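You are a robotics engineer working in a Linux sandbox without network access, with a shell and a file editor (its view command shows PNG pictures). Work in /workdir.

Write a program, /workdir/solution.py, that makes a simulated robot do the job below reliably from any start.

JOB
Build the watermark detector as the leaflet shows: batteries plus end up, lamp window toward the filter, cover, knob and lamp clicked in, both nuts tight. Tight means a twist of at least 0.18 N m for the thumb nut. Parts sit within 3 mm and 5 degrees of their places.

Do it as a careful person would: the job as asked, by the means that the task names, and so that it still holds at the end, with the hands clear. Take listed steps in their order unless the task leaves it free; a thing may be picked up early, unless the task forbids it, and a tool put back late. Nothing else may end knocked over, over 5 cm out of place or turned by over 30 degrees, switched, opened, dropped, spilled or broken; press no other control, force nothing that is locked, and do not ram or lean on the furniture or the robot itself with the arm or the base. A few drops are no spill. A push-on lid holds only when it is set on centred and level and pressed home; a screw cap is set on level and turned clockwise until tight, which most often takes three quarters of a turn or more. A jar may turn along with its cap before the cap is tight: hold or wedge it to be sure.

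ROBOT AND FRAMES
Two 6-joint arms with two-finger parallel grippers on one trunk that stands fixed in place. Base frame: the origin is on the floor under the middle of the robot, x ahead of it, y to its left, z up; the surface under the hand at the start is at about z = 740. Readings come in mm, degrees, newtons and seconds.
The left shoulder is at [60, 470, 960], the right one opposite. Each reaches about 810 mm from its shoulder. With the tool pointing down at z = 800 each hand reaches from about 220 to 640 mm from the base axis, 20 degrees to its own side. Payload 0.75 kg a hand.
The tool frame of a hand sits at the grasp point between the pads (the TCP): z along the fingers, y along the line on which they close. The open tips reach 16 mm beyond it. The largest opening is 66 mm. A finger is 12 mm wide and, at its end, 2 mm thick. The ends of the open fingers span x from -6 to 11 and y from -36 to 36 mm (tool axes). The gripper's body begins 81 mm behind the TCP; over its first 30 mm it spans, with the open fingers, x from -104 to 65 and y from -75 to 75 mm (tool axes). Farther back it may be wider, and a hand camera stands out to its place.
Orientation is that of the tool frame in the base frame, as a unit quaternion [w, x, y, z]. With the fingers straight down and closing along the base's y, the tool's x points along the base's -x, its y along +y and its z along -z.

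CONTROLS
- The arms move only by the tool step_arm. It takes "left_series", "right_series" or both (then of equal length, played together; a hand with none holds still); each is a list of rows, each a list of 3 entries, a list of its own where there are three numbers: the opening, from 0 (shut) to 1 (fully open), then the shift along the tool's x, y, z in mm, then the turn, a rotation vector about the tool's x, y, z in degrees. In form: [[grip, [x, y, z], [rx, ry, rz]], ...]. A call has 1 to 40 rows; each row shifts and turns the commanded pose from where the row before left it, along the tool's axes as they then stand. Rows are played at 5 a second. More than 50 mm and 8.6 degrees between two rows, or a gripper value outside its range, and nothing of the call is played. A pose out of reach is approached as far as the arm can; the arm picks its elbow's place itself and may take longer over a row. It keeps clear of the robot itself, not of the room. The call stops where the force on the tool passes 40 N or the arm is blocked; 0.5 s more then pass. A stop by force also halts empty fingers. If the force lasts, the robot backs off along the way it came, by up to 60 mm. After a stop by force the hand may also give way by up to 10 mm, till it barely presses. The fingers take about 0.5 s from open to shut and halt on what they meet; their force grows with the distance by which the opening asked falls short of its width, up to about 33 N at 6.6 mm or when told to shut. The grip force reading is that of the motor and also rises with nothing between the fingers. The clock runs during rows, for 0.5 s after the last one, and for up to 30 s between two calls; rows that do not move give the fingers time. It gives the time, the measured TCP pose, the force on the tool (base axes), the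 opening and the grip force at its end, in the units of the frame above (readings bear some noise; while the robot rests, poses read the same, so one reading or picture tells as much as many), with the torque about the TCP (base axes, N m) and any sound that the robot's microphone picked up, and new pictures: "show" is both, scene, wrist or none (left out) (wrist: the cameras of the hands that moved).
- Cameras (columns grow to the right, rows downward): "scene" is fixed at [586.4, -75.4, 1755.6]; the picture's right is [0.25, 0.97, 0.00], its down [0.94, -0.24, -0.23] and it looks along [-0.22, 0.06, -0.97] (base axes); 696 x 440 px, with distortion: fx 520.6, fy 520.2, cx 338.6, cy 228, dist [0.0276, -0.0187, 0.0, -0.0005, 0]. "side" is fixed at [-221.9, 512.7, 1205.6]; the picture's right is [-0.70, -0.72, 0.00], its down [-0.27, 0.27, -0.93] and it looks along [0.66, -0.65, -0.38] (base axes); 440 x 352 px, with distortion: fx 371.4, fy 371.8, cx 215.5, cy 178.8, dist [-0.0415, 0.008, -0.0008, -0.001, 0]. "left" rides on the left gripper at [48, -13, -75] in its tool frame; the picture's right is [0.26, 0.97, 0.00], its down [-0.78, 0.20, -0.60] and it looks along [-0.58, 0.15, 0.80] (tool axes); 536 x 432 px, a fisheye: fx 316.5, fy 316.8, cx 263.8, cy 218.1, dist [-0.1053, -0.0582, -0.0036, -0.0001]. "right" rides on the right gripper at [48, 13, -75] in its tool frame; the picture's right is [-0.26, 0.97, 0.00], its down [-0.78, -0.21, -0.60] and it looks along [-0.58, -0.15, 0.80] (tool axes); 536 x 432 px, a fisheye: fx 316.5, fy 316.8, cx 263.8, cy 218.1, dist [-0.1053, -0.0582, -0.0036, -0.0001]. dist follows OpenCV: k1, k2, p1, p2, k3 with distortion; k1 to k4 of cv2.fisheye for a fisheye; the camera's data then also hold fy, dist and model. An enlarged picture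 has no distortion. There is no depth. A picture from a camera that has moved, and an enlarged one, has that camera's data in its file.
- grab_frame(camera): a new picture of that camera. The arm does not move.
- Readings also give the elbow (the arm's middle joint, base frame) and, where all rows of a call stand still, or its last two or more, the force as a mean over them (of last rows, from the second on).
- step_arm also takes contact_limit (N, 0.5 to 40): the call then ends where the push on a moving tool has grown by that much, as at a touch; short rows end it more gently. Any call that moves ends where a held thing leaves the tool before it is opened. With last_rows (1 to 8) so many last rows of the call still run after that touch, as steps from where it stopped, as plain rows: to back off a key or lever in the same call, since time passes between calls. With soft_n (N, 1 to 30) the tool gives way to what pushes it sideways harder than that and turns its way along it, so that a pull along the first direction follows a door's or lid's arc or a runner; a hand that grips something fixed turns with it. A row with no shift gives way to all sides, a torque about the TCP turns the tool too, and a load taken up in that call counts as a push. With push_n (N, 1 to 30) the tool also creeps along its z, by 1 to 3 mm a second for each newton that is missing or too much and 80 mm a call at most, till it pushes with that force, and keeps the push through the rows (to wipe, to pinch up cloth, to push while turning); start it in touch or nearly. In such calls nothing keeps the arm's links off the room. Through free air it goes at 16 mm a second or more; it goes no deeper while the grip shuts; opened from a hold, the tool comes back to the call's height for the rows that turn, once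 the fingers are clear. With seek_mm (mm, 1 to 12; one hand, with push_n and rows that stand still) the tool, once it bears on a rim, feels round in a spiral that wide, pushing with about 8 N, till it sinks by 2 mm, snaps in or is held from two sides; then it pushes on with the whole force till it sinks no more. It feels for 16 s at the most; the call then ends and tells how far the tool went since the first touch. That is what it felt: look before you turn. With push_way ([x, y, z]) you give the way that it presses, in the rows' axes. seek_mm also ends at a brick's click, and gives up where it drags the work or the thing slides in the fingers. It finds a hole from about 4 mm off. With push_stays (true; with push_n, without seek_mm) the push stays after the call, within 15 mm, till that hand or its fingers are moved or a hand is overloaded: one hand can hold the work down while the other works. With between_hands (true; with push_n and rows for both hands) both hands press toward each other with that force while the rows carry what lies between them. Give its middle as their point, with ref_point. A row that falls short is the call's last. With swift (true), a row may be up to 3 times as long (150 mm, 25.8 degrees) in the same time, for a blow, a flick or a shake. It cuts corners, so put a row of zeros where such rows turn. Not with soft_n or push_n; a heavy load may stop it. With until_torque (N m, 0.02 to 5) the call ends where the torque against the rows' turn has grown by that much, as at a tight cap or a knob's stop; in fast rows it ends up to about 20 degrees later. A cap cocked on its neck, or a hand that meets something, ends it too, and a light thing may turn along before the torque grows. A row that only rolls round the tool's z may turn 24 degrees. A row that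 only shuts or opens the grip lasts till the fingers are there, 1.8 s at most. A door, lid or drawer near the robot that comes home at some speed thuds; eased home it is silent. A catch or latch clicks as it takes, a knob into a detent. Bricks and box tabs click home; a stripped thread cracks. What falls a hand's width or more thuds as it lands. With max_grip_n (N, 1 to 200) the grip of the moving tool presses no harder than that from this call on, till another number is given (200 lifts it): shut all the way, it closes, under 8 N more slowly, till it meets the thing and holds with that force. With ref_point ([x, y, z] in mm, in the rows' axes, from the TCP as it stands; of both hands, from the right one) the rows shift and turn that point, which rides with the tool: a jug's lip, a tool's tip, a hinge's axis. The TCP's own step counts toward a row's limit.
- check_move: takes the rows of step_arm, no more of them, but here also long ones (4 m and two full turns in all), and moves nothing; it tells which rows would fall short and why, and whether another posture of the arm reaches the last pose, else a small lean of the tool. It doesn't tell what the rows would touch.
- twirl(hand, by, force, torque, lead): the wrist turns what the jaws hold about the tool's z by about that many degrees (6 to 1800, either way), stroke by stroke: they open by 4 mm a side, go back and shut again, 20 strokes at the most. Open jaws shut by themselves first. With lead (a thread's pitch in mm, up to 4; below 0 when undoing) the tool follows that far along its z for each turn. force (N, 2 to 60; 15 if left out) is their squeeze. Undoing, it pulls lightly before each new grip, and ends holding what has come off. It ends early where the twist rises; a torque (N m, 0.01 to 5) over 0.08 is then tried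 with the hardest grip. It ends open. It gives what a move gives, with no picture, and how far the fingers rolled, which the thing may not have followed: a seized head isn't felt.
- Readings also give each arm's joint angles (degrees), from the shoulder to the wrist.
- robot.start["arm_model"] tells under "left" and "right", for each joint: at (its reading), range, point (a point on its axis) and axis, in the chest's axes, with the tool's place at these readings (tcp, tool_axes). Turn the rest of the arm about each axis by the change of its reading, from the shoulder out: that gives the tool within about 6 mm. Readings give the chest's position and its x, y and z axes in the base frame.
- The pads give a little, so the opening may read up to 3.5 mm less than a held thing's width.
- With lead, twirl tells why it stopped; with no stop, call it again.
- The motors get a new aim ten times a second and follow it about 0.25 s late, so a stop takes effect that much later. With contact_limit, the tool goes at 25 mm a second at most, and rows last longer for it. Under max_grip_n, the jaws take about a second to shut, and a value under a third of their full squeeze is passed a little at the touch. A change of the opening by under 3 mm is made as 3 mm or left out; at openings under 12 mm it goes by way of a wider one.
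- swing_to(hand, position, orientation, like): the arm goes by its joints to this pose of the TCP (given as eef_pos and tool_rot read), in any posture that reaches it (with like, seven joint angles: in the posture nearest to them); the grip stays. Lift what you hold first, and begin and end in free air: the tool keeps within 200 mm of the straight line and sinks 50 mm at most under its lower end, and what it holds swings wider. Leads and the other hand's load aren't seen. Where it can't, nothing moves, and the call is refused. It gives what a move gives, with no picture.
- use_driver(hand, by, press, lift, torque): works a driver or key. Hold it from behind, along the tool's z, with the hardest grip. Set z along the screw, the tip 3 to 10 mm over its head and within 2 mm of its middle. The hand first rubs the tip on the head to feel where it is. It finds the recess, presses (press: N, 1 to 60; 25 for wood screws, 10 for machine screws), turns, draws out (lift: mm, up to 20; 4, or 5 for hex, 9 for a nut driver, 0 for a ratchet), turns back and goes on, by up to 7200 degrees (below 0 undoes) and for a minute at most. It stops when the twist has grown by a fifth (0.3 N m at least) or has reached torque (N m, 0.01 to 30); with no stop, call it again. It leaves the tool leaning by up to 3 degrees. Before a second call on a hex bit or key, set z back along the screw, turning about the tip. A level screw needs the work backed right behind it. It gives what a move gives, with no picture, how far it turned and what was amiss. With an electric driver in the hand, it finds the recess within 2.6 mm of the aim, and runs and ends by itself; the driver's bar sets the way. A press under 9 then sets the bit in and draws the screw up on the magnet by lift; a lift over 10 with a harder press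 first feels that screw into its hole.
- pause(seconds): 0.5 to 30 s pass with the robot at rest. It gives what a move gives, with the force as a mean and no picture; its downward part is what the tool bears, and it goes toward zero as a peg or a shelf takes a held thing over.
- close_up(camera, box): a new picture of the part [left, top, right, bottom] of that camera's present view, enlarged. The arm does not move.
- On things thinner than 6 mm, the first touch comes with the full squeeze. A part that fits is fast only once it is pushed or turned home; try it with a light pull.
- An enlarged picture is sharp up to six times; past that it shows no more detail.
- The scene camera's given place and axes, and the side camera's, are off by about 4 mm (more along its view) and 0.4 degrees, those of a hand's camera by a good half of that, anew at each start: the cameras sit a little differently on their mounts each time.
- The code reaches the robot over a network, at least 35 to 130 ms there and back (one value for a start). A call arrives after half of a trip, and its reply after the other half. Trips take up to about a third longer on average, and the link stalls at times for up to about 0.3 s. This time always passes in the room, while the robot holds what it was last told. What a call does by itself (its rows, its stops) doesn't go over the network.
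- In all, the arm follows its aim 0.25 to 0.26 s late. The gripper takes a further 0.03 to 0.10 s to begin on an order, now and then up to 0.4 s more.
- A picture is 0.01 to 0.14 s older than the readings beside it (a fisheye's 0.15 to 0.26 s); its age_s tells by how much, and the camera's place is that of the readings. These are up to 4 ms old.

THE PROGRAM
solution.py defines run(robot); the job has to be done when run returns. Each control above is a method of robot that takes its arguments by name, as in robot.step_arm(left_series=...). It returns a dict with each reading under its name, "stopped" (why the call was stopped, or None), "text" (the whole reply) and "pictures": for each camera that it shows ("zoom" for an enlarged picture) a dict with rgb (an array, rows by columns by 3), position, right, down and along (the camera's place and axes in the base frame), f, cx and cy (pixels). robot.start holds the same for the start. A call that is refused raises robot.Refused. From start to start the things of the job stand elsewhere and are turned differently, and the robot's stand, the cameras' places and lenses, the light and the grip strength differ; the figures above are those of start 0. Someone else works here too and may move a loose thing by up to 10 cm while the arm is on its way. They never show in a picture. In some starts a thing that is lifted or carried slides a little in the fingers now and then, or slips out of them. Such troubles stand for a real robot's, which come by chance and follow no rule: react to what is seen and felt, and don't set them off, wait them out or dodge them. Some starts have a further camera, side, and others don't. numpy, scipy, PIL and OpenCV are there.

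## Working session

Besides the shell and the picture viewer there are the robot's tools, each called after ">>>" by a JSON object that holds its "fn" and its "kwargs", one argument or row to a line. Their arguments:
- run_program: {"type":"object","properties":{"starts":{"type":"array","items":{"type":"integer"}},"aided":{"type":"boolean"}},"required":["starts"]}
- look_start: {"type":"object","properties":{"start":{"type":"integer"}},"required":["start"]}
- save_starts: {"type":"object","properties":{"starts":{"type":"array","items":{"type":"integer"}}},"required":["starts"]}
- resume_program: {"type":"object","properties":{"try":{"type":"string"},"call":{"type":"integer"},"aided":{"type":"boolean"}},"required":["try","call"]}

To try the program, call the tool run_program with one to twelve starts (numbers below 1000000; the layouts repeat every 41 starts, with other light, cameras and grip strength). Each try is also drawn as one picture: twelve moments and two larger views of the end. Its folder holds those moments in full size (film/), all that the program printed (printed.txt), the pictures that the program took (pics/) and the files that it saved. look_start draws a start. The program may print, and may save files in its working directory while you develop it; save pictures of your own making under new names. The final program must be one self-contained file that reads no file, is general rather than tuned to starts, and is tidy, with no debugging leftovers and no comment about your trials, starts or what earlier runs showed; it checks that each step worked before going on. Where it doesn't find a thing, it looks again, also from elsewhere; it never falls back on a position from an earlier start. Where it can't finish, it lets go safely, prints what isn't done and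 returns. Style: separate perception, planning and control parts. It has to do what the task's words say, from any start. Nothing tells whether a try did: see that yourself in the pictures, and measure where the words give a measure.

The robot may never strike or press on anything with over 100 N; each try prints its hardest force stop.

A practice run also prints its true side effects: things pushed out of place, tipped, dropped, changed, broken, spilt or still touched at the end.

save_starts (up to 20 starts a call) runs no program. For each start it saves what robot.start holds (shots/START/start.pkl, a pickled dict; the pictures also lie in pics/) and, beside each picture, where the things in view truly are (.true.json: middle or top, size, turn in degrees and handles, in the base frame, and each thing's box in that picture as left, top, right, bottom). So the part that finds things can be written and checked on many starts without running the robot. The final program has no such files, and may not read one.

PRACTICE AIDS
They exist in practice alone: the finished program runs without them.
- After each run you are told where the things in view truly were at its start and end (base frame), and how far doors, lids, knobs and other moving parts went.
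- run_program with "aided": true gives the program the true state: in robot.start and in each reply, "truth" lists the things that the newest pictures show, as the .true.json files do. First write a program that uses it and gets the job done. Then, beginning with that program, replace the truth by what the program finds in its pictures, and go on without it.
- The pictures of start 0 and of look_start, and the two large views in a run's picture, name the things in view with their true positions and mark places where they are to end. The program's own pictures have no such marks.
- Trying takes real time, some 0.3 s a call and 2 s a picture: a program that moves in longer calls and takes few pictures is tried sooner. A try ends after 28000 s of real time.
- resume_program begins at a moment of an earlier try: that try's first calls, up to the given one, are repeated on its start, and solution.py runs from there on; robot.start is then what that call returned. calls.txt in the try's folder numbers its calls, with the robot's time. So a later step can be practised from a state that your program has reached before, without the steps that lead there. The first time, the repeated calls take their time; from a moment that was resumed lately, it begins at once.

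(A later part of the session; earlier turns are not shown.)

```bash
cd /workdir && cat src/f_planning.py
```

```text
# ======================================================================================
# Planning: free space, grasps, routes of the parts and paths of the arms
# ======================================================================================

PARKED = {"left": shift(75, 220, 985) @ turn(z=-86) @ turn(y=180),
          "right": shift(75, -220, 985) @ turn(z=86) @ turn(y=180)}
TRUNK_FRONT, TRUNK_TOP = 170.0, 840.0
CLUTTER_HEIGHT, CLEARANCE = 30.0, 16.0
PICK_ROOM, RELEASE_ROOM, NUT_OPENING = 14.0, 7.0, 40.0
NO_LOAD = np.zeros((0, 3))
EASY_REACH, UPRIGHT_REACH = 545.0, 575.0


def box_skin(low, high, spacing):
    """Points on the faces of a box."""
    points = lattice(*[np.linspace(a, b, 2 + int((b - a) / spacing)) for a, b in zip(low, high)])
    return points[((points == low) | (points == high)).any(axis=1)]


@functools.cache
def skin_of(kind):
    width, depth, height = kind.size
    return box_skin((-width / 2, -depth / 2, 0), (width / 2, depth / 2, height), 10)


def finger_skin():
    """Points on both fingers when they are shut."""
    points, (depths, *columns) = [], FINGER_SECTIONS.T
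    for z in np.linspace(TIP, -78, 20):
        spans = [np.interp(-z, -depths, column) for column in columns]
        corners = np.array([(x, y + 0.01, z) for x, y in rectangle(*spans)])
        for start, end in zip(corners, np.roll(corners, 1, axis=0)):
            count = 1 + int(np.linalg.norm(end - start) / 6)
            points += list(np.linspace(start, end, count, endpoint=False))
    return np.r_[points, np.array(points) * [1, -1, 1]]


FINGER_SKIN = finger_skin()
BODY_SKIN = np.r_[box_skin((-36, -75, -120), (36, 75, -81), 14),
                  box_skin((-112, -27, -150), (-36, 27, -92), 14),
                  box_skin((34, -28, -100), (65, 28, -66), 14),
                  box_skin((-36, -36, -235), (36, 36, -120), 25)]


def fingers_at(gap):
    return FINGER_SKIN + np.sign(FINGER_SKIN) * [0, gap / 2, 0]


def opening_for(width, room):
    return min(FULL_GAP, width + room)


def nut_grip(socket):
    """The pose of the tool, in the case's frame, in which it turns a nut."""
    return socket.at(socket.seat + 5 + TIP) @ turn(y=180)


def reach_of(side, points):
    return np.linalg.norm(points[..., :2] - SHOULDER[side][:2], axis=-1)


class Obstacles:
    """Maps of the height of all that is in the way: a tight one for fingers, and a wide one."""

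    def __init__(self, ground, placed):
        layers = []
        for kind, pose, margin in placed:
            blocks = [solid.corners for solid in kind.shape.solids]
            if kind is LEAFLET:
                blocks = [np.c_[rectangle(-220, 220, y, 193), np.full(4, (y + 5) * LEAFLET_SLOPE)]
                          for y in range(-4, 135, 5)]
            layers += [(apply(pose, block), margin) for block in blocks]
        self.tight = np.zeros_like(ground)
        for corners, margin in sorted(layers, key=lambda layer: layer[0][:, 2].max()):
            grown = (corners[:, None, :2] + ring(margin, 8)).reshape(-1, 2)
            fill(self.tight, grown, corners[:, 2].max() + margin)
        self.tight = np.maximum(self.tight, ground)
        self.wide = cv2.dilate(self.tight, np.ones((15, 15))) + 5

    def admits(self, tool, gap):
        """Whether the hand has room at a pose, and so on its way straight down to there."""
        fingers = apply(tool, fingers_at(gap))
        if (fingers[:, 2] < look_up(self.tight, fingers)).any():
            return False
        body = apply(tool, BODY_SKIN)
        return (body[:, 2] > look_up(self.wide, body)).all()

    def headroom(self, tool, gap, load):
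        """How far the hand and the points of its load are above everything."""
        points = apply(tool, np.r_[fingers_at(gap), BODY_SKIN, load])
        return (points[:, 2] - look_up(self.wide, points)).min()


@dataclass
class Grasp:
    """A pose of the tool in a thing's frame."""
    tool: np.ndarray
    width: float
    cost: float = 0.0


class Pick(NamedTuple):
    """A grasp by the hand of one side."""
    cost: float
    side: str
    grasp: Grasp


@dataclass
class Route:
    """The next pick of a part. It leads to its socket if `direct`, else to a place on the table."""
    part: Thing
    cost: float
    side: str
    grasp: Grasp
    direct: bool


def ranked(options):
    """Those of some picks or routes that are possible, the best first."""
    possible = [option for option in options if option and option.cost < np.inf]
    return sorted(possible, key=lambda option: option.cost)


@functools.cache
def grasps_of(kind, way=0, askew=False):
    """The ways to take a thing in one of its rests; askew ones meet it aslant, to reach farther."""
    rest = kind.rests()[way]
    length, depth, tall = abs(rest[:3, :3]) @ kind.size
    handles = [(0, 0, 0, depth), (0, 0, 90, length), *kind.handles * (way < 2)]
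    if kind.is_round and way < 2:
        handles = [(0, 0, yaw, length) for yaw in range(0, 180, 15)]
    height, widest = kind.grip_height, FULL_GAP - 8
    tilts = (0, 10, -10, 20, -20, 30, -30, 40, -40, 50) + (35, -35, 45, -45, 55, 60) * askew
    if way:
        height, widest = max(2.5, tall / 2 - 7), FULL_GAP - 1
        tilts = (0, 20, -20, -36, -40, -44, -48, 40, 44, 48, 52)
    cants = (0, 9, -9, 16, -16) if askew and tall > 25 else (0,)
    skews = (0, 9, -9, 18, -18) if askew and not kind.is_round else (0,)
    pad = PAD * [0.3 if kind is NUT else 1, 1, 1]
    grasps = []
    for handle, flip, tilt, cant, skew in itertools.product(handles, (0, 180), tilts, cants, skews):
        x, y, yaw, width = handle
        slant = abs(cant) + abs(skew)
        width += slant / 2
        if width < widest:
            tool = upright(x, y, yaw + flip + skew, 0) @ turn(x=cant) @ turn(y=180 - tilt)
            tool = tool @ shift(*-pad)
            tool[2, 3] += height - apply(tool, [(-0.8, 0, TIP), (9.2, 0, TIP)])[:, 2].min()
            cost = (tilt / 20) ** 2 + slant / 5 + np.hypot(x, y) / 15 + max(0, width - 48) / 6
            grasps.append(Grasp(inverse(rest) @ tool, width, cost))
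    return grasps


def landing_way(kind, grasp):
    """The most nearly upright rest in which a part can be set down from a grasp."""
    def merit(rest):
        down = -(rest @ grasp.tool)[2, 2]
        return down + (down > 0.43) * (2 + kind.uprightness(rest))

    return int(np.argmax([merit(rest) for rest in kind.rests()]))


@functools.cache
def righting_picks(kind, way):
    """The picks of a tumbled part after which it can be set down more nearly upright."""
    uprightness = [kind.uprightness(rest) for rest in kind.rests()]
    grasps = [grasp for grasp in grasps_of(kind, way)
              if uprightness[landing_way(kind, grasp)] > uprightness[way] + 0.5]
    return ranked(Pick(grasp.width / 30, side, grasp) for grasp in grasps for side in SIDES)


def strain(side, tool):
    """How awkward a pose is for an arm; infinite if it, or the air above it, is out of reach."""
    margin = min(joint_margin(side, tool), joint_margin(side, shift(z=45) @ tool))
    if margin < 3:
        return np.inf
    return (max(0, 14 - margin) / 8) ** 2 + (joint_angles(side, tool)[5] / 170) ** 4


def serving_cost(socket, point, parts):
    """The cost of having a socket at a point, for the better arm; parts are points, too."""
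    costs = [np.inf]
    for side in SIDES:
        if reach_of(side, point) <= UPRIGHT_REACH:
            stretch = max(0, reach_of(side, point) - EASY_REACH) / 30
            far = np.mean(reach_of(side, np.array(parts or [point])) > UPRIGHT_REACH + 25)
            costs.append(stretch**2 + far * (2 if socket.kind is FILTER else 1))
    return min(costs)


class Planner:
    """Plans the moves of one thing, or of an empty hand, in the scene as it stands."""

    def __init__(self, scene, moved=None):
        self.scene = scene
        self.placed = [(thing.kind, thing.pose(), 1.0 if scene.case in thing.chain() else 4.0)
                       for thing in scene.things if moved not in thing.chain()]
        self.obstacles = Obstacles(scene.ground, self.placed)

    def cost(self, side, tool, gap):
        """The strain of a tool pose; infinite if the hand has no room there."""
        cost = strain(side, tool)
        return cost if cost < np.inf and self.obstacles.admits(tool, gap) else np.inf

    def feasible(self, picks, pose):
        """Those of some picks that can be made on a thing at a pose, the best first."""
        costs = [self.cost(side, pose @ grasp.tool, opening_for(grasp.width, PICK_ROOM))
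                 for _, side, grasp in picks]
        return ranked(pick._replace(cost=pick.cost + cost / 2) for pick, cost in zip(picks, costs))

    def picks(self, kind, pose):
        """All the ways to take a thing, the best first; askew ones only for want of good ones."""
        for askew in (False, True):
            grasps = grasps_of(kind, kind.way_of(pose), askew)
            picks = [Pick(grasp.cost, side, grasp) for grasp in grasps for side in SIDES]
            picks = self.feasible(picks, pose)
            if picks and picks[0].cost < 4:
                break
        return picks

    def entry(self, side, grasp, socket, slack=0):
        """The cost of fitting a part held in a given way, and its seat in the case's frame."""
        steepest = np.radians({NUT: 3, FILTER: 34}.get(socket.kind, 24) + slack)
        if grasp.tool[2, 2] > -np.cos(steepest) or np.hypot(*apply(grasp.tool, PAD)[:2]) > 14:
            return np.inf, None
        case, gap = self.scene.case.pose(), opening_for(grasp.width, RELEASE_ROOM - slack)
        seats = socket.kind.twins(socket.at(socket.seat))
        costs = [self.cost(side, shift(z=slack) @ case @ seat @ grasp.tool, gap) for seat in seats]
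        camera = apply(grasp.tool, CAMERA_MOUNT[side][:3])
        seen_end_on = socket.kind is BATTERY and np.hypot(*camera[:2]) < 28
        return min(costs) + 7 * seen_end_on, seats[np.argmin(costs)]

    def fitting_picks(self, socket):
        """The ways to hold a part in which it can be fitted, the best first."""
        costs, picks = {}, []
        for grasp, side in itertools.product(grasps_of(socket.kind), SIDES):
            key = side, tuple(grasp.tool[2].round(3)) if socket.kind.is_round else id(grasp)
            if key not in costs:
                costs[key] = 2 * grasp.cost + self.entry(side, grasp, socket)[0]
            picks.append(Pick(costs[key], side, grasp))
        return ranked(picks)

    def free_places(self, kind, side, farthest, takers, shunned):
        """(cost, point) for the best places on the table for a part that is to be taken again."""
        bare = (self.scene.watched > 0) & (self.obstacles.tight[::CELL, ::CELL] <= TABLE)
        if shunned is not None:
            bare &= shunned == 0
        room = cv2.distanceTransform(bare.astype(np.uint8), cv2.DIST_L2, 5)[::6, ::6] * CELL
        spare = room - min(kind.radius, 45)
        places, spare = np.argwhere(spare > 8) * 6 * CELL + MAP_CORNER, spare[spare > 8]
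        reach = reach_of(side, places)
        onward = np.min([reach_of(taker, places) for taker in takers], axis=0)
        costs = sum(excess.clip(0) / 30
                    for excess in (onward - 490, 340 - onward, reach - farthest + 70))
        costs += (40 - spare).clip(0) / 10
        costs += np.linalg.norm(places - self.scene.case.pose()[:2, 3], axis=1) / 300
        costs[(reach > farthest) | (onward > UPRIGHT_REACH + 50)] = np.inf
        return [(costs[k], places[k]) for k in np.argsort(costs)[:120]]

    def retake_cost(self, picks, pose):
        """How much dearer than the best of some picks is the best one that can be made at a pose."""
        if not picks:
            return 0.0
        feasible = self.feasible(picks[:48], pose)
        return feasible[0].cost - picks[0].cost if feasible else np.inf

    def set_down(self, kind, side, grasp, fitting, shunned=None):
        """A pose on the table for a held part, from which it can be righted or fitted; else None."""
        way = landing_way(kind, grasp)
        if way == 1 and kind.plain:
            way, grasp = 0, Grasp(kind.rests()[1] @ grasp.tool, grasp.width)
        rest, retakes = kind.rests()[way], righting_picks(kind, way) or fitting
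        takers, gap = {pick.side for pick in retakes} or {side}, opening_for(grasp.width, PICK_ROOM)
        farthest = UPRIGHT_REACH + 10 + HAND * np.sin(np.radians(lean_of(rest @ grasp.tool)))
        hover = shift(z=5 - min(0, apply(rest @ grasp.tool, FINGER_SKIN)[:, 2].min()))
        least, best = np.inf, None
        for place_cost, place in self.free_places(kind, side, farthest, takers, shunned):
            if place_cost + 1 >= least:
                break
            poses = [upright(*place, yaw, TABLE) @ rest for yaw in range(0, 360, 15)]
            costs = [place_cost + self.cost(side, hover @ pose @ grasp.tool, gap) for pose in poses]
            for k in np.argsort(costs)[:1 if kind.is_round and way < 2 else 12]:
                if costs[k] < least:
                    cost = costs[k] + self.retake_cost(retakes, poses[k])
                    if cost < least:
                        least, best = cost, poses[k]
        return best

    def route(self, part, socket=None, shunned=None):
        """The best next pick of a part that is to go into a socket or out of an area; else None."""
        kind, pose = part.kind, part.pose()
        way, fitting = kind.way_of(pose), self.fitting_picks(socket) if socket else []
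        picks = [] if way else self.feasible(fitting, pose)
        direct = Route(part, *picks[0], direct=True) if picks else None
        if direct and (direct.cost < fitting[0].cost + 4 or kind is FILTER):
            return direct
        tried = set()
        picks = self.feasible(righting_picks(kind, way), pose) + self.picks(kind, pose)
        for cost, side, grasp in picks:
            attitude = tuple((pose @ grasp.tool)[2].round(2))
            key = side, grasp.width, attitude, landing_way(kind, grasp)
            if key not in tried and len(tried) < 40:
                if self.set_down(kind, side, grasp, fitting, shunned) is not None:
                    return Route(part, cost + 10, side, grasp, direct=False)
                tried.add(key)
        return direct

    def viewpoint(self, point, bearing, distances):
        """A side and a tool pose from which that camera sees a point along a bearing; else None."""
        least, best = np.inf, None
        options = itertools.product(SIDES, (0, 25, -25, 50, -50), (0, 18, -15), distances)
        for side, swerve, tilt, distance in options:
            tool = turn(z=bearing + 180 + swerve) @ turn(y=180 + tilt)
            tool[:3, 3] = point - apply(tool @ pose_of(CAMERA_MOUNT[side]), [0, 0, distance])
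            cost = strain(side, tool) + (swerve / 40) ** 2 + (tilt / 20) ** 2 + distance / 100
            if cost < least and self.obstacles.headroom(tool, FULL_GAP, NO_LOAD) > 12:
                least, best = cost, (side, tool)
        return best

    def search_points(self):
        """Points of the table to look at for a missing part, the likeliest first."""
        grid = lattice((300, 430, 560), range(-420, 421, 140), [TABLE])
        grid = grid[look_up(self.scene.table, grid, CELL) > 0]
        grid = grid[np.argsort(np.linalg.norm(grid - self.scene.search_centre(), axis=1))]
        return grid if self.scene.lost_at is None else grid[:8]

    def stroke(self, side, socket):
        """The cost for an arm to turn a nut, its tool's pose, and the rolls that it has room for."""
        q = joint_angles(side, self.scene.case.pose() @ nut_grip(socket))[:5]
        rolls, longest, free = range(-150, 151, 30), [], []
        for roll in rolls:
            has_room = self.cost(side, tool_pose(side, [*q, roll]), NUT_OPENING) < np.inf
            free = free + [roll] if has_room else []
            longest = max(longest, free, key=len)
        if len(longest) < 3:
            return np.inf, None, None
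        cost = strain(side, tool_pose(side, [*q, 0])) + (len(rolls) - len(longest)) / 3
        return cost, tool_pose(side, [*q, longest[0]]), (longest[0], longest[-1])

    def swept_by(self, step):
        """The cells of the table over which the case passes on a step."""
        outline = centred(CASE.size[0] + 30, CASE.size[1] + 30)
        corners = apply(self.scene.case.pose(), np.c_[outline, np.zeros(4)])
        return fill(np.zeros_like(self.scene.table), np.r_[corners, corners + [*step, 0]], 1, CELL)

    def station(self, sockets):
        """The case's step to where the arms reach some sockets, and the parts in its way."""
        scene, pose, loose = self.scene, self.scene.case.pose(), self.scene.loose_parts()
        fixed = [place for place in self.placed if place[0] in (LEAFLET, STAND)]
        barred = Obstacles(scene.ground, fixed).tight[::CELL, ::CELL] > TABLE
        barred = (barred | (scene.watched == 0)) & (self.swept_by((0, 0)) == 0)
        needs = [(socket, apply(pose, [socket.x, socket.y, 0]),
                  [part.middle() for part in loose if part.kind is socket.kind])
                 for socket in sockets]

        def cost_of(step):
            length = np.hypot(*step)
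            return (length > 0) + length / 50 + 2 * (length > 42) + sum(
                serving_cost(socket, point + [*step, 0], parts) for socket, point, parts in needs)

        steps = itertools.product(range(-210, 61, 10), range(-210, 211, 10))
        least, best = np.inf, (None, [])
        for cost, step in sorted((cost_of(step), step) for step in steps):
            if cost >= least:
                break
            swept = self.swept_by(step) * any(step)
            in_way = [part for part in loose
                      if look_up(swept, apply(part.pose(), skin_of(part.kind)), CELL).any()]
            if cost + 1.5 * len(in_way) < least and not (barred & (swept > 0)).any():
                least, best = cost + 1.5 * len(in_way), (np.array(step, float), in_way)
        return best

    def path(self, side, start, end, gap, load):
        """Tool poses that lead from one pose to another, over all between them; else None."""
        def headroom(pose):
            return self.obstacles.headroom(pose, gap, load)

        lifted = [shift(z=np.clip(CLEARANCE - headroom(pose), 0, 130)) @ pose
                  for pose in (start, end)]
        heights = range(780 if len(load) else 840, 1060, 15)
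        for height, retreat in sorted(itertools.product(heights, (0, 50, 110)), key=sum):
            ends = []
            for pose in lifted:
                is_far = reach_of(side, pose[:3, 3]) > 450
                inward = unit(SHOULDER[side][:2] - pose[:2, 3]) * retreat * is_far
                ends.append(shift(*inward, max(0, height - pose[2, 3])) @ pose)
            if min(joint_margin(side, pose) for pose in ends) > 0:
                stops = [joint_angles(side, pose) for pose in (lifted[0], *ends, lifted[1])]
                if all(headroom(tool_pose(side, q)) > CLEARANCE - 4 for q in in_steps(stops, 2)):
                    return [lifted[0], *ends, lifted[1], end]
        return None
```

```bash
cd /workdir && cat src/g_control.py src/h_skills.py
```

```text
# ======================================================================================
# Control: one soft arm with friction in its joints
# ======================================================================================

FRICTION = np.array([0.13, 0.44, 0.0, 0.14, 0.27, 0.25])
FRICTION_BY_LOAD = np.array([0.0, 0.97, 0.75, 0.0, 0.0, 0.0])
DROOP = np.array([0.0, 0.24, 0.0, 0.0, -0.05, 0.0])
DROOP_BY_LOAD = np.array([0.0, -2.06, -0.62, -1.5, -1.5, 0.0])
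STIFFNESS = np.array([2.7, 4.0, 3.7, 1.5, 2.5, 1.0])
SHOULDER_ONLY = np.eye(6)[1]
ROW_SHIFT, ROW_TURN = 44.0, 8.0


class Stopped(Trouble):
    """The robot ended a move early."""


def joint_readings(side, reply):
    """An arm's joint angles, made finer by its pose reading."""
    mirror = -1 if side == "left" else 1
    rough = np.delete(reply[f"{side}_joint angles"], 2) * [mirror, 1, 1, mirror, 1, mirror]
    pose, axes = tool_pose(side, rough), Rotation.from_quat(np.roll(reply[f"{side}_tool_rot"], -1))
    miss = np.r_[reply[f"{side}_eef_pos"] - pose[:3, 3], (axes * Rotation.from_matrix(pose[:3, :3].T)).as_rotvec(degrees=True)]
    weights = np.repeat([0.6, 0.9], 3)
    rates = jacobian(side, rough) * weights[:, None]
    return rough + np.linalg.solve(rates.T @ rates + np.eye(6), rates.T @ (miss * weights))


def rows_needed(first, second):
    step = six_of(inverse(first) @ second)
    return max(np.linalg.norm(step[:3]) / ROW_SHIFT, np.linalg.norm(step[3:]) / ROW_TURN)


class Arm:
    """Moves a hand to true poses. Each joint's command leads its aim by that joint's droop and friction."""

    def __init__(self, robot, hand):
        self.robot, self.hand, self.side = robot, hand, hand.side
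        self.opening, self.parked, self.clicks = FULL_GAP, False, 0
        self.sag = {-1: 0.0, 0: 0.0, 1: 0.0}
        self.take(robot.start)
        self.lose_command()

    def take(self, reply):
        self.reply, self.readings = reply, joint_readings(self.side, reply)
        self.gap = reply[f"{self.side}_finger_gap"]
        self.clicks += sum(line.startswith("heard") and ("snap" in line or "click" in line)
                           for line in reply["text"].splitlines())
        self.hand.joints.read(self.readings)
        self.hand.shape = fingers_shape(self.gap)

    def lose_command(self):
        """After a stop, the robot's command is only known to lie near the readings."""
        self.command, self.heading, self.adrift = self.readings, np.zeros(6), True

    def lag(self, readings):
        """How far the command must lie from where the joints are to come to rest."""
        loads = -jacobian(self.side, readings)[2] / 10
        lag = DROOP + DROOP_BY_LOAD * loads + self.heading * (FRICTION + FRICTION_BY_LOAD * loads)
        return lag + SHOULDER_ONLY * self.sag[self.heading[1]]

    def send(self, steps, **options):
        rows = [[self.opening / FULL_GAP, step[:3].tolist(), step[3:].tolist()] for step in steps]
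        self.parked = False
        for first in range(0, len(rows), 40):
            self.take(self.robot.step_arm(**{f"{self.side}_series": rows[first:first + 40]}, **options))
            if self.reply["stopped"]:
                self.lose_command()
                raise Stopped(self.reply["stopped"])

    def play(self, commands):
        """Sends joint commands as rows of tool steps."""
        steps = []
        for command in commands:
            command = np.clip(command, JOINT_LOW + [1, 1, 0, 1, -5, 1], JOINT_HIGH - 0.4)
            count = 1 + int(rows_needed(tool_pose(self.side, self.command), tool_pose(self.side, command)))
            poses = [tool_pose(self.side, q) for q in np.linspace(self.command, command, count + 1)]
            steps += [six_of(inverse(first) @ second) for first, second in zip(poses, poses[1:])]
            self.command = command
        self.send(steps)

    def ease_to(self, command):
        self.play(np.linspace(self.command, command, 5)[1:])

    def steer(self, aims):
        """Takes the joints through a series of readings."""
        commands, anchor = [self.command], self.readings
        for aim in aims:
            moves = abs(aim - anchor) > 0.02
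            self.heading = np.where(moves, np.sign(aim - anchor), self.heading)
            anchor = np.where(moves, aim, anchor)
            commands.append(np.where(moves, aim + self.lag(aim), commands[-1]))
        self.play(commands[1:] + commands[-1:])

    def move(self, poses, pace):
        """Goes through true tool poses, gently at both ends of the way."""
        stops = [self.readings] + [self.hand.readings_for(pose) for pose in poses]
        stops = np.concatenate([np.linspace(a, b, 2 + int(abs(a - b).max() / 4)) for a, b in zip(stops, stops[1:])])
        tools = [tool_pose(self.side, q) for q in stops]
        lengths = [rows_needed(a, b) + 1e-9 for a, b in zip(tools, tools[1:])]
        marks = np.cumsum([0, *np.maximum(lengths, abs(np.diff(stops[:, 2])) / ROW_TURN)])
        count = int(np.ceil(marks[-1] / pace + min(3.0, 8 * marks[-1])))
        speeds = np.minimum(np.minimum(np.arange(count), np.arange(count)[::-1]) + 0.6, 3)
        self.steer(np.array([np.interp(np.cumsum(speeds) / speeds.sum() * marks[-1], marks, joint) for joint in stops.T]).T)

    def learn_sag(self):
        """After a move through free air, corrects the shoulder's lag by the height that the hand missed."""
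        rates = jacobian(self.side, self.readings)[2]
        miss = rates @ (self.command - self.readings - self.lag(self.readings)) / rates[1]
        self.sag[self.heading[1]] += 0.3 * np.clip(miss, -0.5, 0.5)

    def glide(self, pose, pace=0.3):
        """Goes to a true tool pose along a straight line."""
        start = self.hand.pose()
        step = six_of(inverse(start) @ pose)
        shares = np.linspace(0, 1, 2 + int(np.linalg.norm(step) / 10))[1:]
        self.move([start @ pose_of(share * step) for share in shares], pace)

    def rise(self, height):
        self.glide(shift(z=height) @ self.hand.pose())

    def rates_at(self, point):
        """How a point that rides on the hand shifts, and the hand turns, for a degree of each joint."""
        rates = jacobian(self.side, self.hand.joints.angles())
        rates[:3] += np.cross(np.radians(rates[3:].T), point - self.hand.pose()[:3, 3]).T
        return rates

    def miss(self, frame, goal):
        """By how much a frame on the hand would miss a goal in x, y and yaw if only the shoulder lowered it."""
        pose = frame.pose()
        arc, way = self.rates_at(pose[:3, 3])[:3, 1], goal[:3, 3] - pose[:3, 3]
        return np.r_[way[:2] - arc[:2] * way[2] / arc[2], six_of(goal @ inverse(pose))[5]]

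    def trim(self, frame, goal, within, tries=8):
        """Takes out a small miss with the wrist's joints, which stick the least."""
        for _ in range(tries):
            miss = self.miss(frame, goal)
            if np.hypot(*miss[:2]) < within[0] and abs(miss[2]) < within[1]:
                return True
            rates = self.rates_at(frame.pose()[:3, 3])[[0, 1, 5], 3:]
            step = np.r_[0, 0, 0, np.linalg.solve(rates, miss).clip(-3, 3)]
            step[3:] *= np.linalg.norm(rates * step[3:] / np.array(within)[[0, 0, 1], None], axis=0) > 0.55
            heading = np.where(step != 0, np.sign(step), self.heading)
            onward, self.heading = heading == self.heading, heading
            wanted = self.readings + step + self.lag(self.readings)
            least = self.command + 0.5 * step
            self.play([np.where((step == 0) | onward & ((wanted - least) * heading < 0), least, wanted)])
        return False

    def dip(self, depth, insist=True):
        """Lowers the hand by its shoulder alone; if it insists, on top of any push there is. Returns how far."""
        height = self.hand.pose()[2, 3]
        if depth > 0.3:
            push = insist * (self.heading[1] > 0) * max(0, (self.command - self.readings - self.lag(self.readings))[1])
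            self.steer([self.readings + SHOULDER_ONLY * (push + depth / -jacobian(self.side, self.readings)[2, 1])])
        return height - self.hand.pose()[2, 3]

    def rub(self, frame, goal, past):
        """Slides a held part that bears on a rim toward a goal, aiming past it against the friction."""
        miss = self.miss(frame, goal)
        miss[:2] += past * unit(miss[:2])
        rates = self.rates_at(frame.pose()[:3, 3])[[0, 1, 5], 3:]
        step = np.r_[0, 0, 0, np.linalg.solve(rates, miss).clip(-2, 2)]
        moves = abs(step) > [1, 1, 1, 0.12, 0.12, 0.4]
        self.heading = np.where(moves, np.sign(step), self.heading)
        wanted = np.where(moves, self.readings + step + self.lag(self.readings) + 0.1 * self.heading, self.command)
        self.ease_to(wanted)

    def press(self, force):
        """Pushes straight down on what the hand bears on."""
        self.heading = np.sign(-jacobian(self.side, self.readings)[2]) * [0, 1, 1, 0, 0, 0]
        wanted = self.readings + self.lag(self.readings) - force * np.degrees(jacobian(self.side, self.readings)[2]) / 1000 / STIFFNESS
        self.ease_to(wanted)

    def relax(self):
        """Takes the strain off the joints where they stand."""
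        self.heading = np.zeros(6)
        self.play([self.readings + self.lag(self.readings)])

    def roll(self, angle, pace, torque=None):
        """Rolls the hand by `pace` degrees a row. Returns how far, and whether the twist reached the torque."""
        count, start = int(np.ceil(abs(angle) / pace)), self.readings[5]
        self.command = self.command + [0, 0, 0, 0, 0, angle]
        try:
            self.send([np.array([0, 0, 0, 0, 0, angle / count]) for _ in range(count)], **({"until_torque": torque} if torque else {}))
        except Stopped as stop:
            if "torque" not in str(stop):
                raise
            self.relax()
            return self.readings[5] - start, True
        return self.readings[5] - start, False

    def twist(self):
        """The torque about the vertical with which something resists a clockwise turn of the hand."""
        return self.reply[f"{self.side}_ft_torque"][2]

    def set_fingers(self, opening):
        self.opening = float(opening)
        self.play([self.command] * 2)

    def swing(self, pose):
        """Goes to a pose of the readings by the robot's own joint move, which also resets its command."""
        mirror = -1 if self.side == "left" else 1
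        like = np.insert(joint_angles(self.side, pose) * [mirror, 1, 1, mirror, 1, mirror], 2, 0.0)
        self.take(self.robot.swing_to(hand=self.side, position=pose[:3, 3].tolist(), like=like.tolist(),
                                      orientation=np.roll(Rotation.from_matrix(pose[:3, :3]).as_quat(), 1).tolist()))
        self.command, self.heading, self.adrift = joint_angles(self.side, pose), np.zeros(6), False

    def picture(self):
        """A picture from the hand's camera, which lags, once the arm has come to rest."""
        self.take(self.robot.pause(seconds=0.5))
        return self.robot.grab_frame(camera=self.side)["pictures"][self.side]
# ======================================================================================
# Control: what the hands can do under the eyes of their cameras
# ======================================================================================

SNUG_TORQUE, TIGHT_TORQUE = 0.15, 0.27


class Hands:
    """The skills of the two arms. One arm works at a time, while the other is parked."""

    def __init__(self, robot, scene, eyes):
        self.scene, self.tracker, self.eyes = scene, scene.tracker, eyes
        self.arms = {side: Arm(robot, hand) for side, hand in self.tracker.hands.items()}

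    def look(self, arm, focus=None):
        return self.eyes.look(arm.hand, arm.picture(), focus)

    def watch(self, arm, thing, shift_allowed=25, turn_allowed=30):
        """Looks at a thing that has to be about where it was. Returns all things seen."""
        before = thing.pose()
        seen = self.look(arm, thing)
        if thing not in seen and thing in self.scene.loose_parts():
            self.scene.lose(thing)
        change = six_of(inverse(before) @ thing.pose())
        turned = np.linalg.norm(change[3:5] if thing.kind.is_round else change[3:])
        if thing not in seen or np.linalg.norm(change[:3]) > shift_allowed or turned > turn_allowed:
            raise Trouble(f"the {thing.kind.name} is not where it was")
        return seen

    def peer(self, point, bearing, distances=(180, 240)):
        """Takes a hand's camera to see a point from about a bearing. Returns the arm, or None."""
        viewpoint = Planner(self.scene).viewpoint(point, bearing, distances)
        if viewpoint is None:
            return None
        arm = self.arms[viewpoint[0]]
        arm.opening = FULL_GAP
        self.travel(arm, viewpoint[1])
        return arm

    def inspect(self, thing, bearing):
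        """Looks at a thing from a bearing. Returns whether it was seen."""
        arm = self.peer(thing.middle(), bearing)
        return arm is not None and thing in self.look(arm, thing)

    def seek(self, point, bearing, thorough):
        """Looks round a point for the parts that are missing, if any; for a thorough look, from near."""
        arm = self.scene.missing_kinds() and self.peer(point, bearing, (190, 250) if thorough else (250,))
        if arm:
            self.eyes.seek(arm.hand, arm.picture(), point, thorough)

    def refit(self, part):
        """Finds a part anew from near."""
        point = part.middle()
        arm = self.peer(point, 180)
        if arm:
            self.tracker.remove(part)
            self.eyes.seek(arm.hand, arm.picture(), point, thorough=True)

    def mind_table(self):
        """Keeps away from wherever a loose thing may have been moved meanwhile."""
        for thing in self.eyes.glance():
            if thing is self.scene.case:
                raise Trouble("the case has been moved")
            self.scene.doubt(thing)

    def held(self, arm):
        return next((thing for thing in self.scene.things if thing.parent is arm.hand), None)

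    def grasp_on(self, arm):
        return Grasp(inverse(self.held(arm).local), arm.gap + 1)

    def travel(self, arm, goal):
        """Takes a hand that is in free air to a pose, over all that stands between."""
        for other in self.arms.values():
            if other is not arm:
                self.park(other)
        if arm.adrift:
            arm.swing(tool_pose(arm.side, arm.command))
        part = self.held(arm)
        load = apply(part.local, skin_of(part.kind)) if part else NO_LOAD
        path = Planner(self.scene, part).path(arm.side, arm.hand.pose(), goal, max(arm.gap, arm.opening), load)
        if path is None:
            raise Trouble(f"the {arm.side} arm has no free path")
        arm.move(path, 0.55 if part else 0.8)
        arm.learn_sag()

    def park(self, arm):
        if not arm.parked:
            self.travel(arm, PARKED[arm.side])
            arm.parked = arm.adrift = True

    def fold_up(self):
        """Takes both arms from their start to where they leave the table in view."""
        for side, arm in self.arms.items():
            arm.swing(PARKED[side])
            arm.parked = True

    def calibrate(self, arm):
        """Looks at the kit in a few postures, from which the tracker learns the arm's errors."""
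        toward = self.scene.case.pose()[:2, 3] - SHOULDER[arm.side][:2]
        bearing = np.degrees(np.arctan2(toward[1], toward[0]))
        for radius, height, tilt, roll in ((440, 960, 15, 0), (510, 910, 0, 50), (510, 910, 0, -50)):
            place = SHOULDER[arm.side][:2] + unit(toward) * min(radius, np.hypot(*toward))
            self.travel(arm, upright(*place, bearing + roll, height) @ turn(y=180 - tilt))
            self.look(arm)

    def reach(self, arm, goal, slack=1.5):
        """Brings an open hand that is near a pose exactly there, but for some slack in its height."""
        stalls = 0
        for _ in range(6):
            if arm.hand.pose()[2, 3] < goal[2, 3] - slack - 0.5:
                arm.glide(shift(z=5) @ goal)
            arm.trim(arm.hand, goal, (0.8, 1.5), 4)
            height = arm.hand.pose()[2, 3] - goal[2, 3]
            if height < slack or stalls == 2:
                break
            stalls = stalls + 1 if arm.dip(height) < 0.5 else 0
        if arm.hand.pose()[2, 3] > goal[2, 3] + 4:
            raise Trouble("the fingers bear on something")

    def grip(self, arm, thing, grasp):
        """Closes a hand on a thing."""
        over = max(12.0, thing.top() + 4 - apply(thing.pose() @ grasp.tool, [0, 0, TIP])[2])
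        arm.opening = opening_for(grasp.width, PICK_ROOM)
        self.travel(arm, shift(z=over + 22) @ thing.pose() @ grasp.tool)
        self.watch(arm, thing, 10, 12)
        arm.glide(shift(z=over) @ thing.pose() @ grasp.tool)
        arm.trim(arm.hand, shift(z=over) @ thing.pose() @ grasp.tool, ((arm.opening - grasp.width) / 4, 2.5), 5)
        arm.glide(shift(z=2) @ thing.pose() @ grasp.tool)
        self.look(arm, thing)
        self.reach(arm, thing.pose() @ grasp.tool, 1.5 if min(thing.kind.size) < 20 and thing.kind is not FILTER else 2.5)
        arm.set_fingers(0)
        if not max(2, grasp.width - 18) < arm.gap < grasp.width + 4:
            raise Trouble(f"the fingers missed the {thing.kind.name}")

    def take(self, route):
        """Grips a part, which rides on the hand from then on. Returns the arm."""
        arm = self.arms[route.side]
        self.grip(arm, route.part, route.grasp)
        self.tracker.attach(route.part, arm.hand, [1.0, 1.0, 0.5, 1.5, 1.5, 2.0])
        return arm

    def lift(self, arm):
        arm.rise(30)
        self.watch(arm, self.held(arm))
        self.mind_table()

    def lower(self, arm, goal):
        """Lowers a held part straight toward a goal, till it bears on something."""
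        part = self.held(arm)
        while (height := part.pose()[2, 3] - goal[2, 3]) > 3:
            step = min(height, 14)
            arm.glide(shift(z=height - step) @ goal @ inverse(part.local), 0.2)
            if part.pose()[2, 3] - goal[2, 3] > height - 0.4 * step:
                break
        for _ in range(5):
            if arm.dip(4) < 1.0:
                break

    def release(self, arm, parent, room):
        """Lets go of a part that now rests on the table (no parent) or on the case."""
        part = self.held(arm)
        self.tracker.attach(part, parent, in_space(1, 1.5))
        arm.relax()
        arm.set_fingers(opening_for(arm.gap + 1, room))
        arm.rise(part.top() + TIP + 18 - arm.hand.pose()[2, 3])

    def set_down(self, arm, socket=None, shunned=None):
        """Puts a held part on the table, where it can be taken for a socket or is out of a shunned area."""
        part = self.held(arm)
        if part.kind.plain and landing_way(part.kind, self.grasp_on(arm)) == 1:
            part.local = part.local @ part.kind.rests()[1]
        planner = Planner(self.scene, part)
        for fitting in (planner.fitting_grasps(socket) if socket else [], []):
            goal = planner.set_down(part.kind, arm.side, self.grasp_on(arm), fitting, shunned)
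            if goal is not None:
                break
        else:
            self.let_down(arm)
            raise Trouble(f"there is no room for the {part.kind.name}")
        self.travel(arm, shift(z=20) @ goal @ inverse(part.local))
        self.look(arm, part)
        self.lower(arm, goal)
        self.release(arm, None, PICK_ROOM)
        self.tracker.attach(part, None, on_table(2, 2), shift(*(part.pose() - goal)[:2, 3]) @ goal)
        self.watch(arm, part)

    def let_down(self, arm):
        """Lets go of a held part on whatever is right below it."""
        part = self.held(arm)
        self.lower(arm, shift(z=TABLE - part.middle()[2]) @ part.pose())
        self.release(arm, None, PICK_ROOM)
        self.scene.lose(part)

    def enter(self, arm, socket, seat):
        """Brings a held part's foot into the mouth of its socket."""
        part, case = self.held(arm), self.scene.case
        depth, leeway = (2.2, 2.5) if socket.mouth - socket.seat > 4 else (0.0, 0.9)

        def mouth(height=0.0):
            return case.pose() @ shift(z=socket.mouth - socket.seat + height) @ seat

        self.travel(arm, mouth(20) @ inverse(part.local))
        for _ in range(4):
            if case not in self.watch(arm, part):
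                self.mind_table()
            arm.glide(mouth(6) @ inverse(part.local))
            self.watch(arm, part)
            arm.trim(part, mouth(), (0.4, 10 if part.kind.is_round else 0.4), 8)
            for rubs in range(4):
                arm.dip(part.pose()[2, 3] - mouth(-5)[2, 3], insist=part.pose()[2, 3] > mouth(2)[2, 3])
                self.watch(arm, part)
                miss = (part.pose() - mouth())[:3, 3]
                if miss[2] < -depth and np.hypot(*miss[:2]) < leeway:
                    return
                arm.rub(part, mouth(), 0.5 + rubs)
            arm.glide(mouth(16) @ inverse(part.local))
        raise Trouble(f"the {part.kind.name} does not go in")

    def push_home(self, arm, socket, seat):
        """Takes a held part from the mouth of its socket to its seat, and through its click."""
        part, case = self.held(arm), self.scene.case
        for tries in range(7):
            self.lower(arm, case.pose() @ seat)
            for force in (8, 14, 20, 25, 30):
                if socket.clicks and not arm.clicks:
                    arm.press(force)
            arm.relax()
            self.watch(arm, part)
            if socket.clicks and arm.clicks or self.scene.is_seated(part, seat) and (tries > 2 or not socket.clicks):
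                return
            if tries % 3 == 2:
                arm.rise(4)
            above = case.pose() @ seat
            above[2, 3] = part.pose()[2, 3]
            arm.rub(part, above, 0.3 + 0.4 * (tries % 3 == 1))
            arm.dip(5)
        raise Trouble(f"the {part.kind.name} does not go home")

    def slide_case(self, step):
        """Draws the case over the table by one of its brackets."""
        case = self.scene.case
        planner = Planner(self.scene, case)
        picks = planner.picks(CASE, shift(*step) @ case.pose(), Planner(self.scene).picks(CASE, case.pose()))
        if not picks:
            raise Trouble("the case cannot be moved within reach")
        _, side, grasp = picks[0]
        arm = self.arms[side]
        self.grip(arm, case, grasp)
        self.mind_table()
        if self.scene.stale:
            raise Trouble("something may lie in the case's way")
        start, before = arm.hand.pose(), case.pose()
        arm.glide(shift(*(step + 6 * unit(step))) @ start, 0.15)
        arm.relax()
        self.tracker.attach(case, None, on_table(4, 3), shift(*(arm.hand.pose() - start)[:2, 3]) @ before)
        arm.set_fingers(opening_for(grasp.width, PICK_ROOM))
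        arm.rise(95)
        self.watch(arm, case)

    def go_to_nut(self, socket):
        """Sets an open hand round the nut on a stud. Returns the arm and the span of its strokes."""
        planner = Planner(self.scene)
        strokes = {arm: planner.stroke(side, socket) for side, arm in self.arms.items()}
        arm = min(strokes, key=lambda arm: strokes[arm][0] + arm.parked)
        cost, tool, span = strokes[arm]
        if cost == np.inf:
            raise Trouble("no hand can turn the nut")
        arm.opening = NUT_OPENING
        tool = inverse(self.scene.case.pose()) @ tool
        self.travel(arm, shift(z=36) @ self.scene.case.pose() @ tool)
        self.watch(arm, self.scene.case)
        arm.glide(shift(z=2) @ self.scene.case.pose() @ tool)
        return arm, span

    def turn_nut(self, nut, socket, angle, torque=None):
        """Turns a nut clockwise by an angle, stroke by stroke. Returns whether it met the torque."""
        arm, span = self.go_to_nut(socket)
        start, end = span if angle > 0 else span[::-1]
        pace = 2 if torque == TIGHT_TORQUE else 15
        turned, met = 0.0, False
        for _ in range(45):
            self.look(arm, nut)
            goal = arm.hand.pose()
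            goal[:3, 3] = (self.scene.case.pose() @ socket.at(socket.seat + 5 + TIP))[:3, 3]
            self.reach(arm, goal, 2.5)
            arm.relax()
            arm.set_fingers(0)
            if abs(arm.gap - NUT.size[0]) > 5:
                raise Trouble("the fingers missed the nut")
            rolled, met = arm.roll(min(angle - turned, end - arm.command[5], 40 * pace * np.sign(angle), key=abs), pace, torque)
            turned, met = turned + rolled, met or torque == TIGHT_TORQUE and arm.twist() > torque
            nut.local = shift(z=-THREAD_PITCH * rolled / 360) @ nut.local
            arm.set_fingers(NUT_OPENING)
            if met or abs(turned) > abs(angle) - 15:
                break
            arm.roll(start - arm.command[5], 23)
        arm.rise(36)
        self.look(arm, nut)
        return met
```

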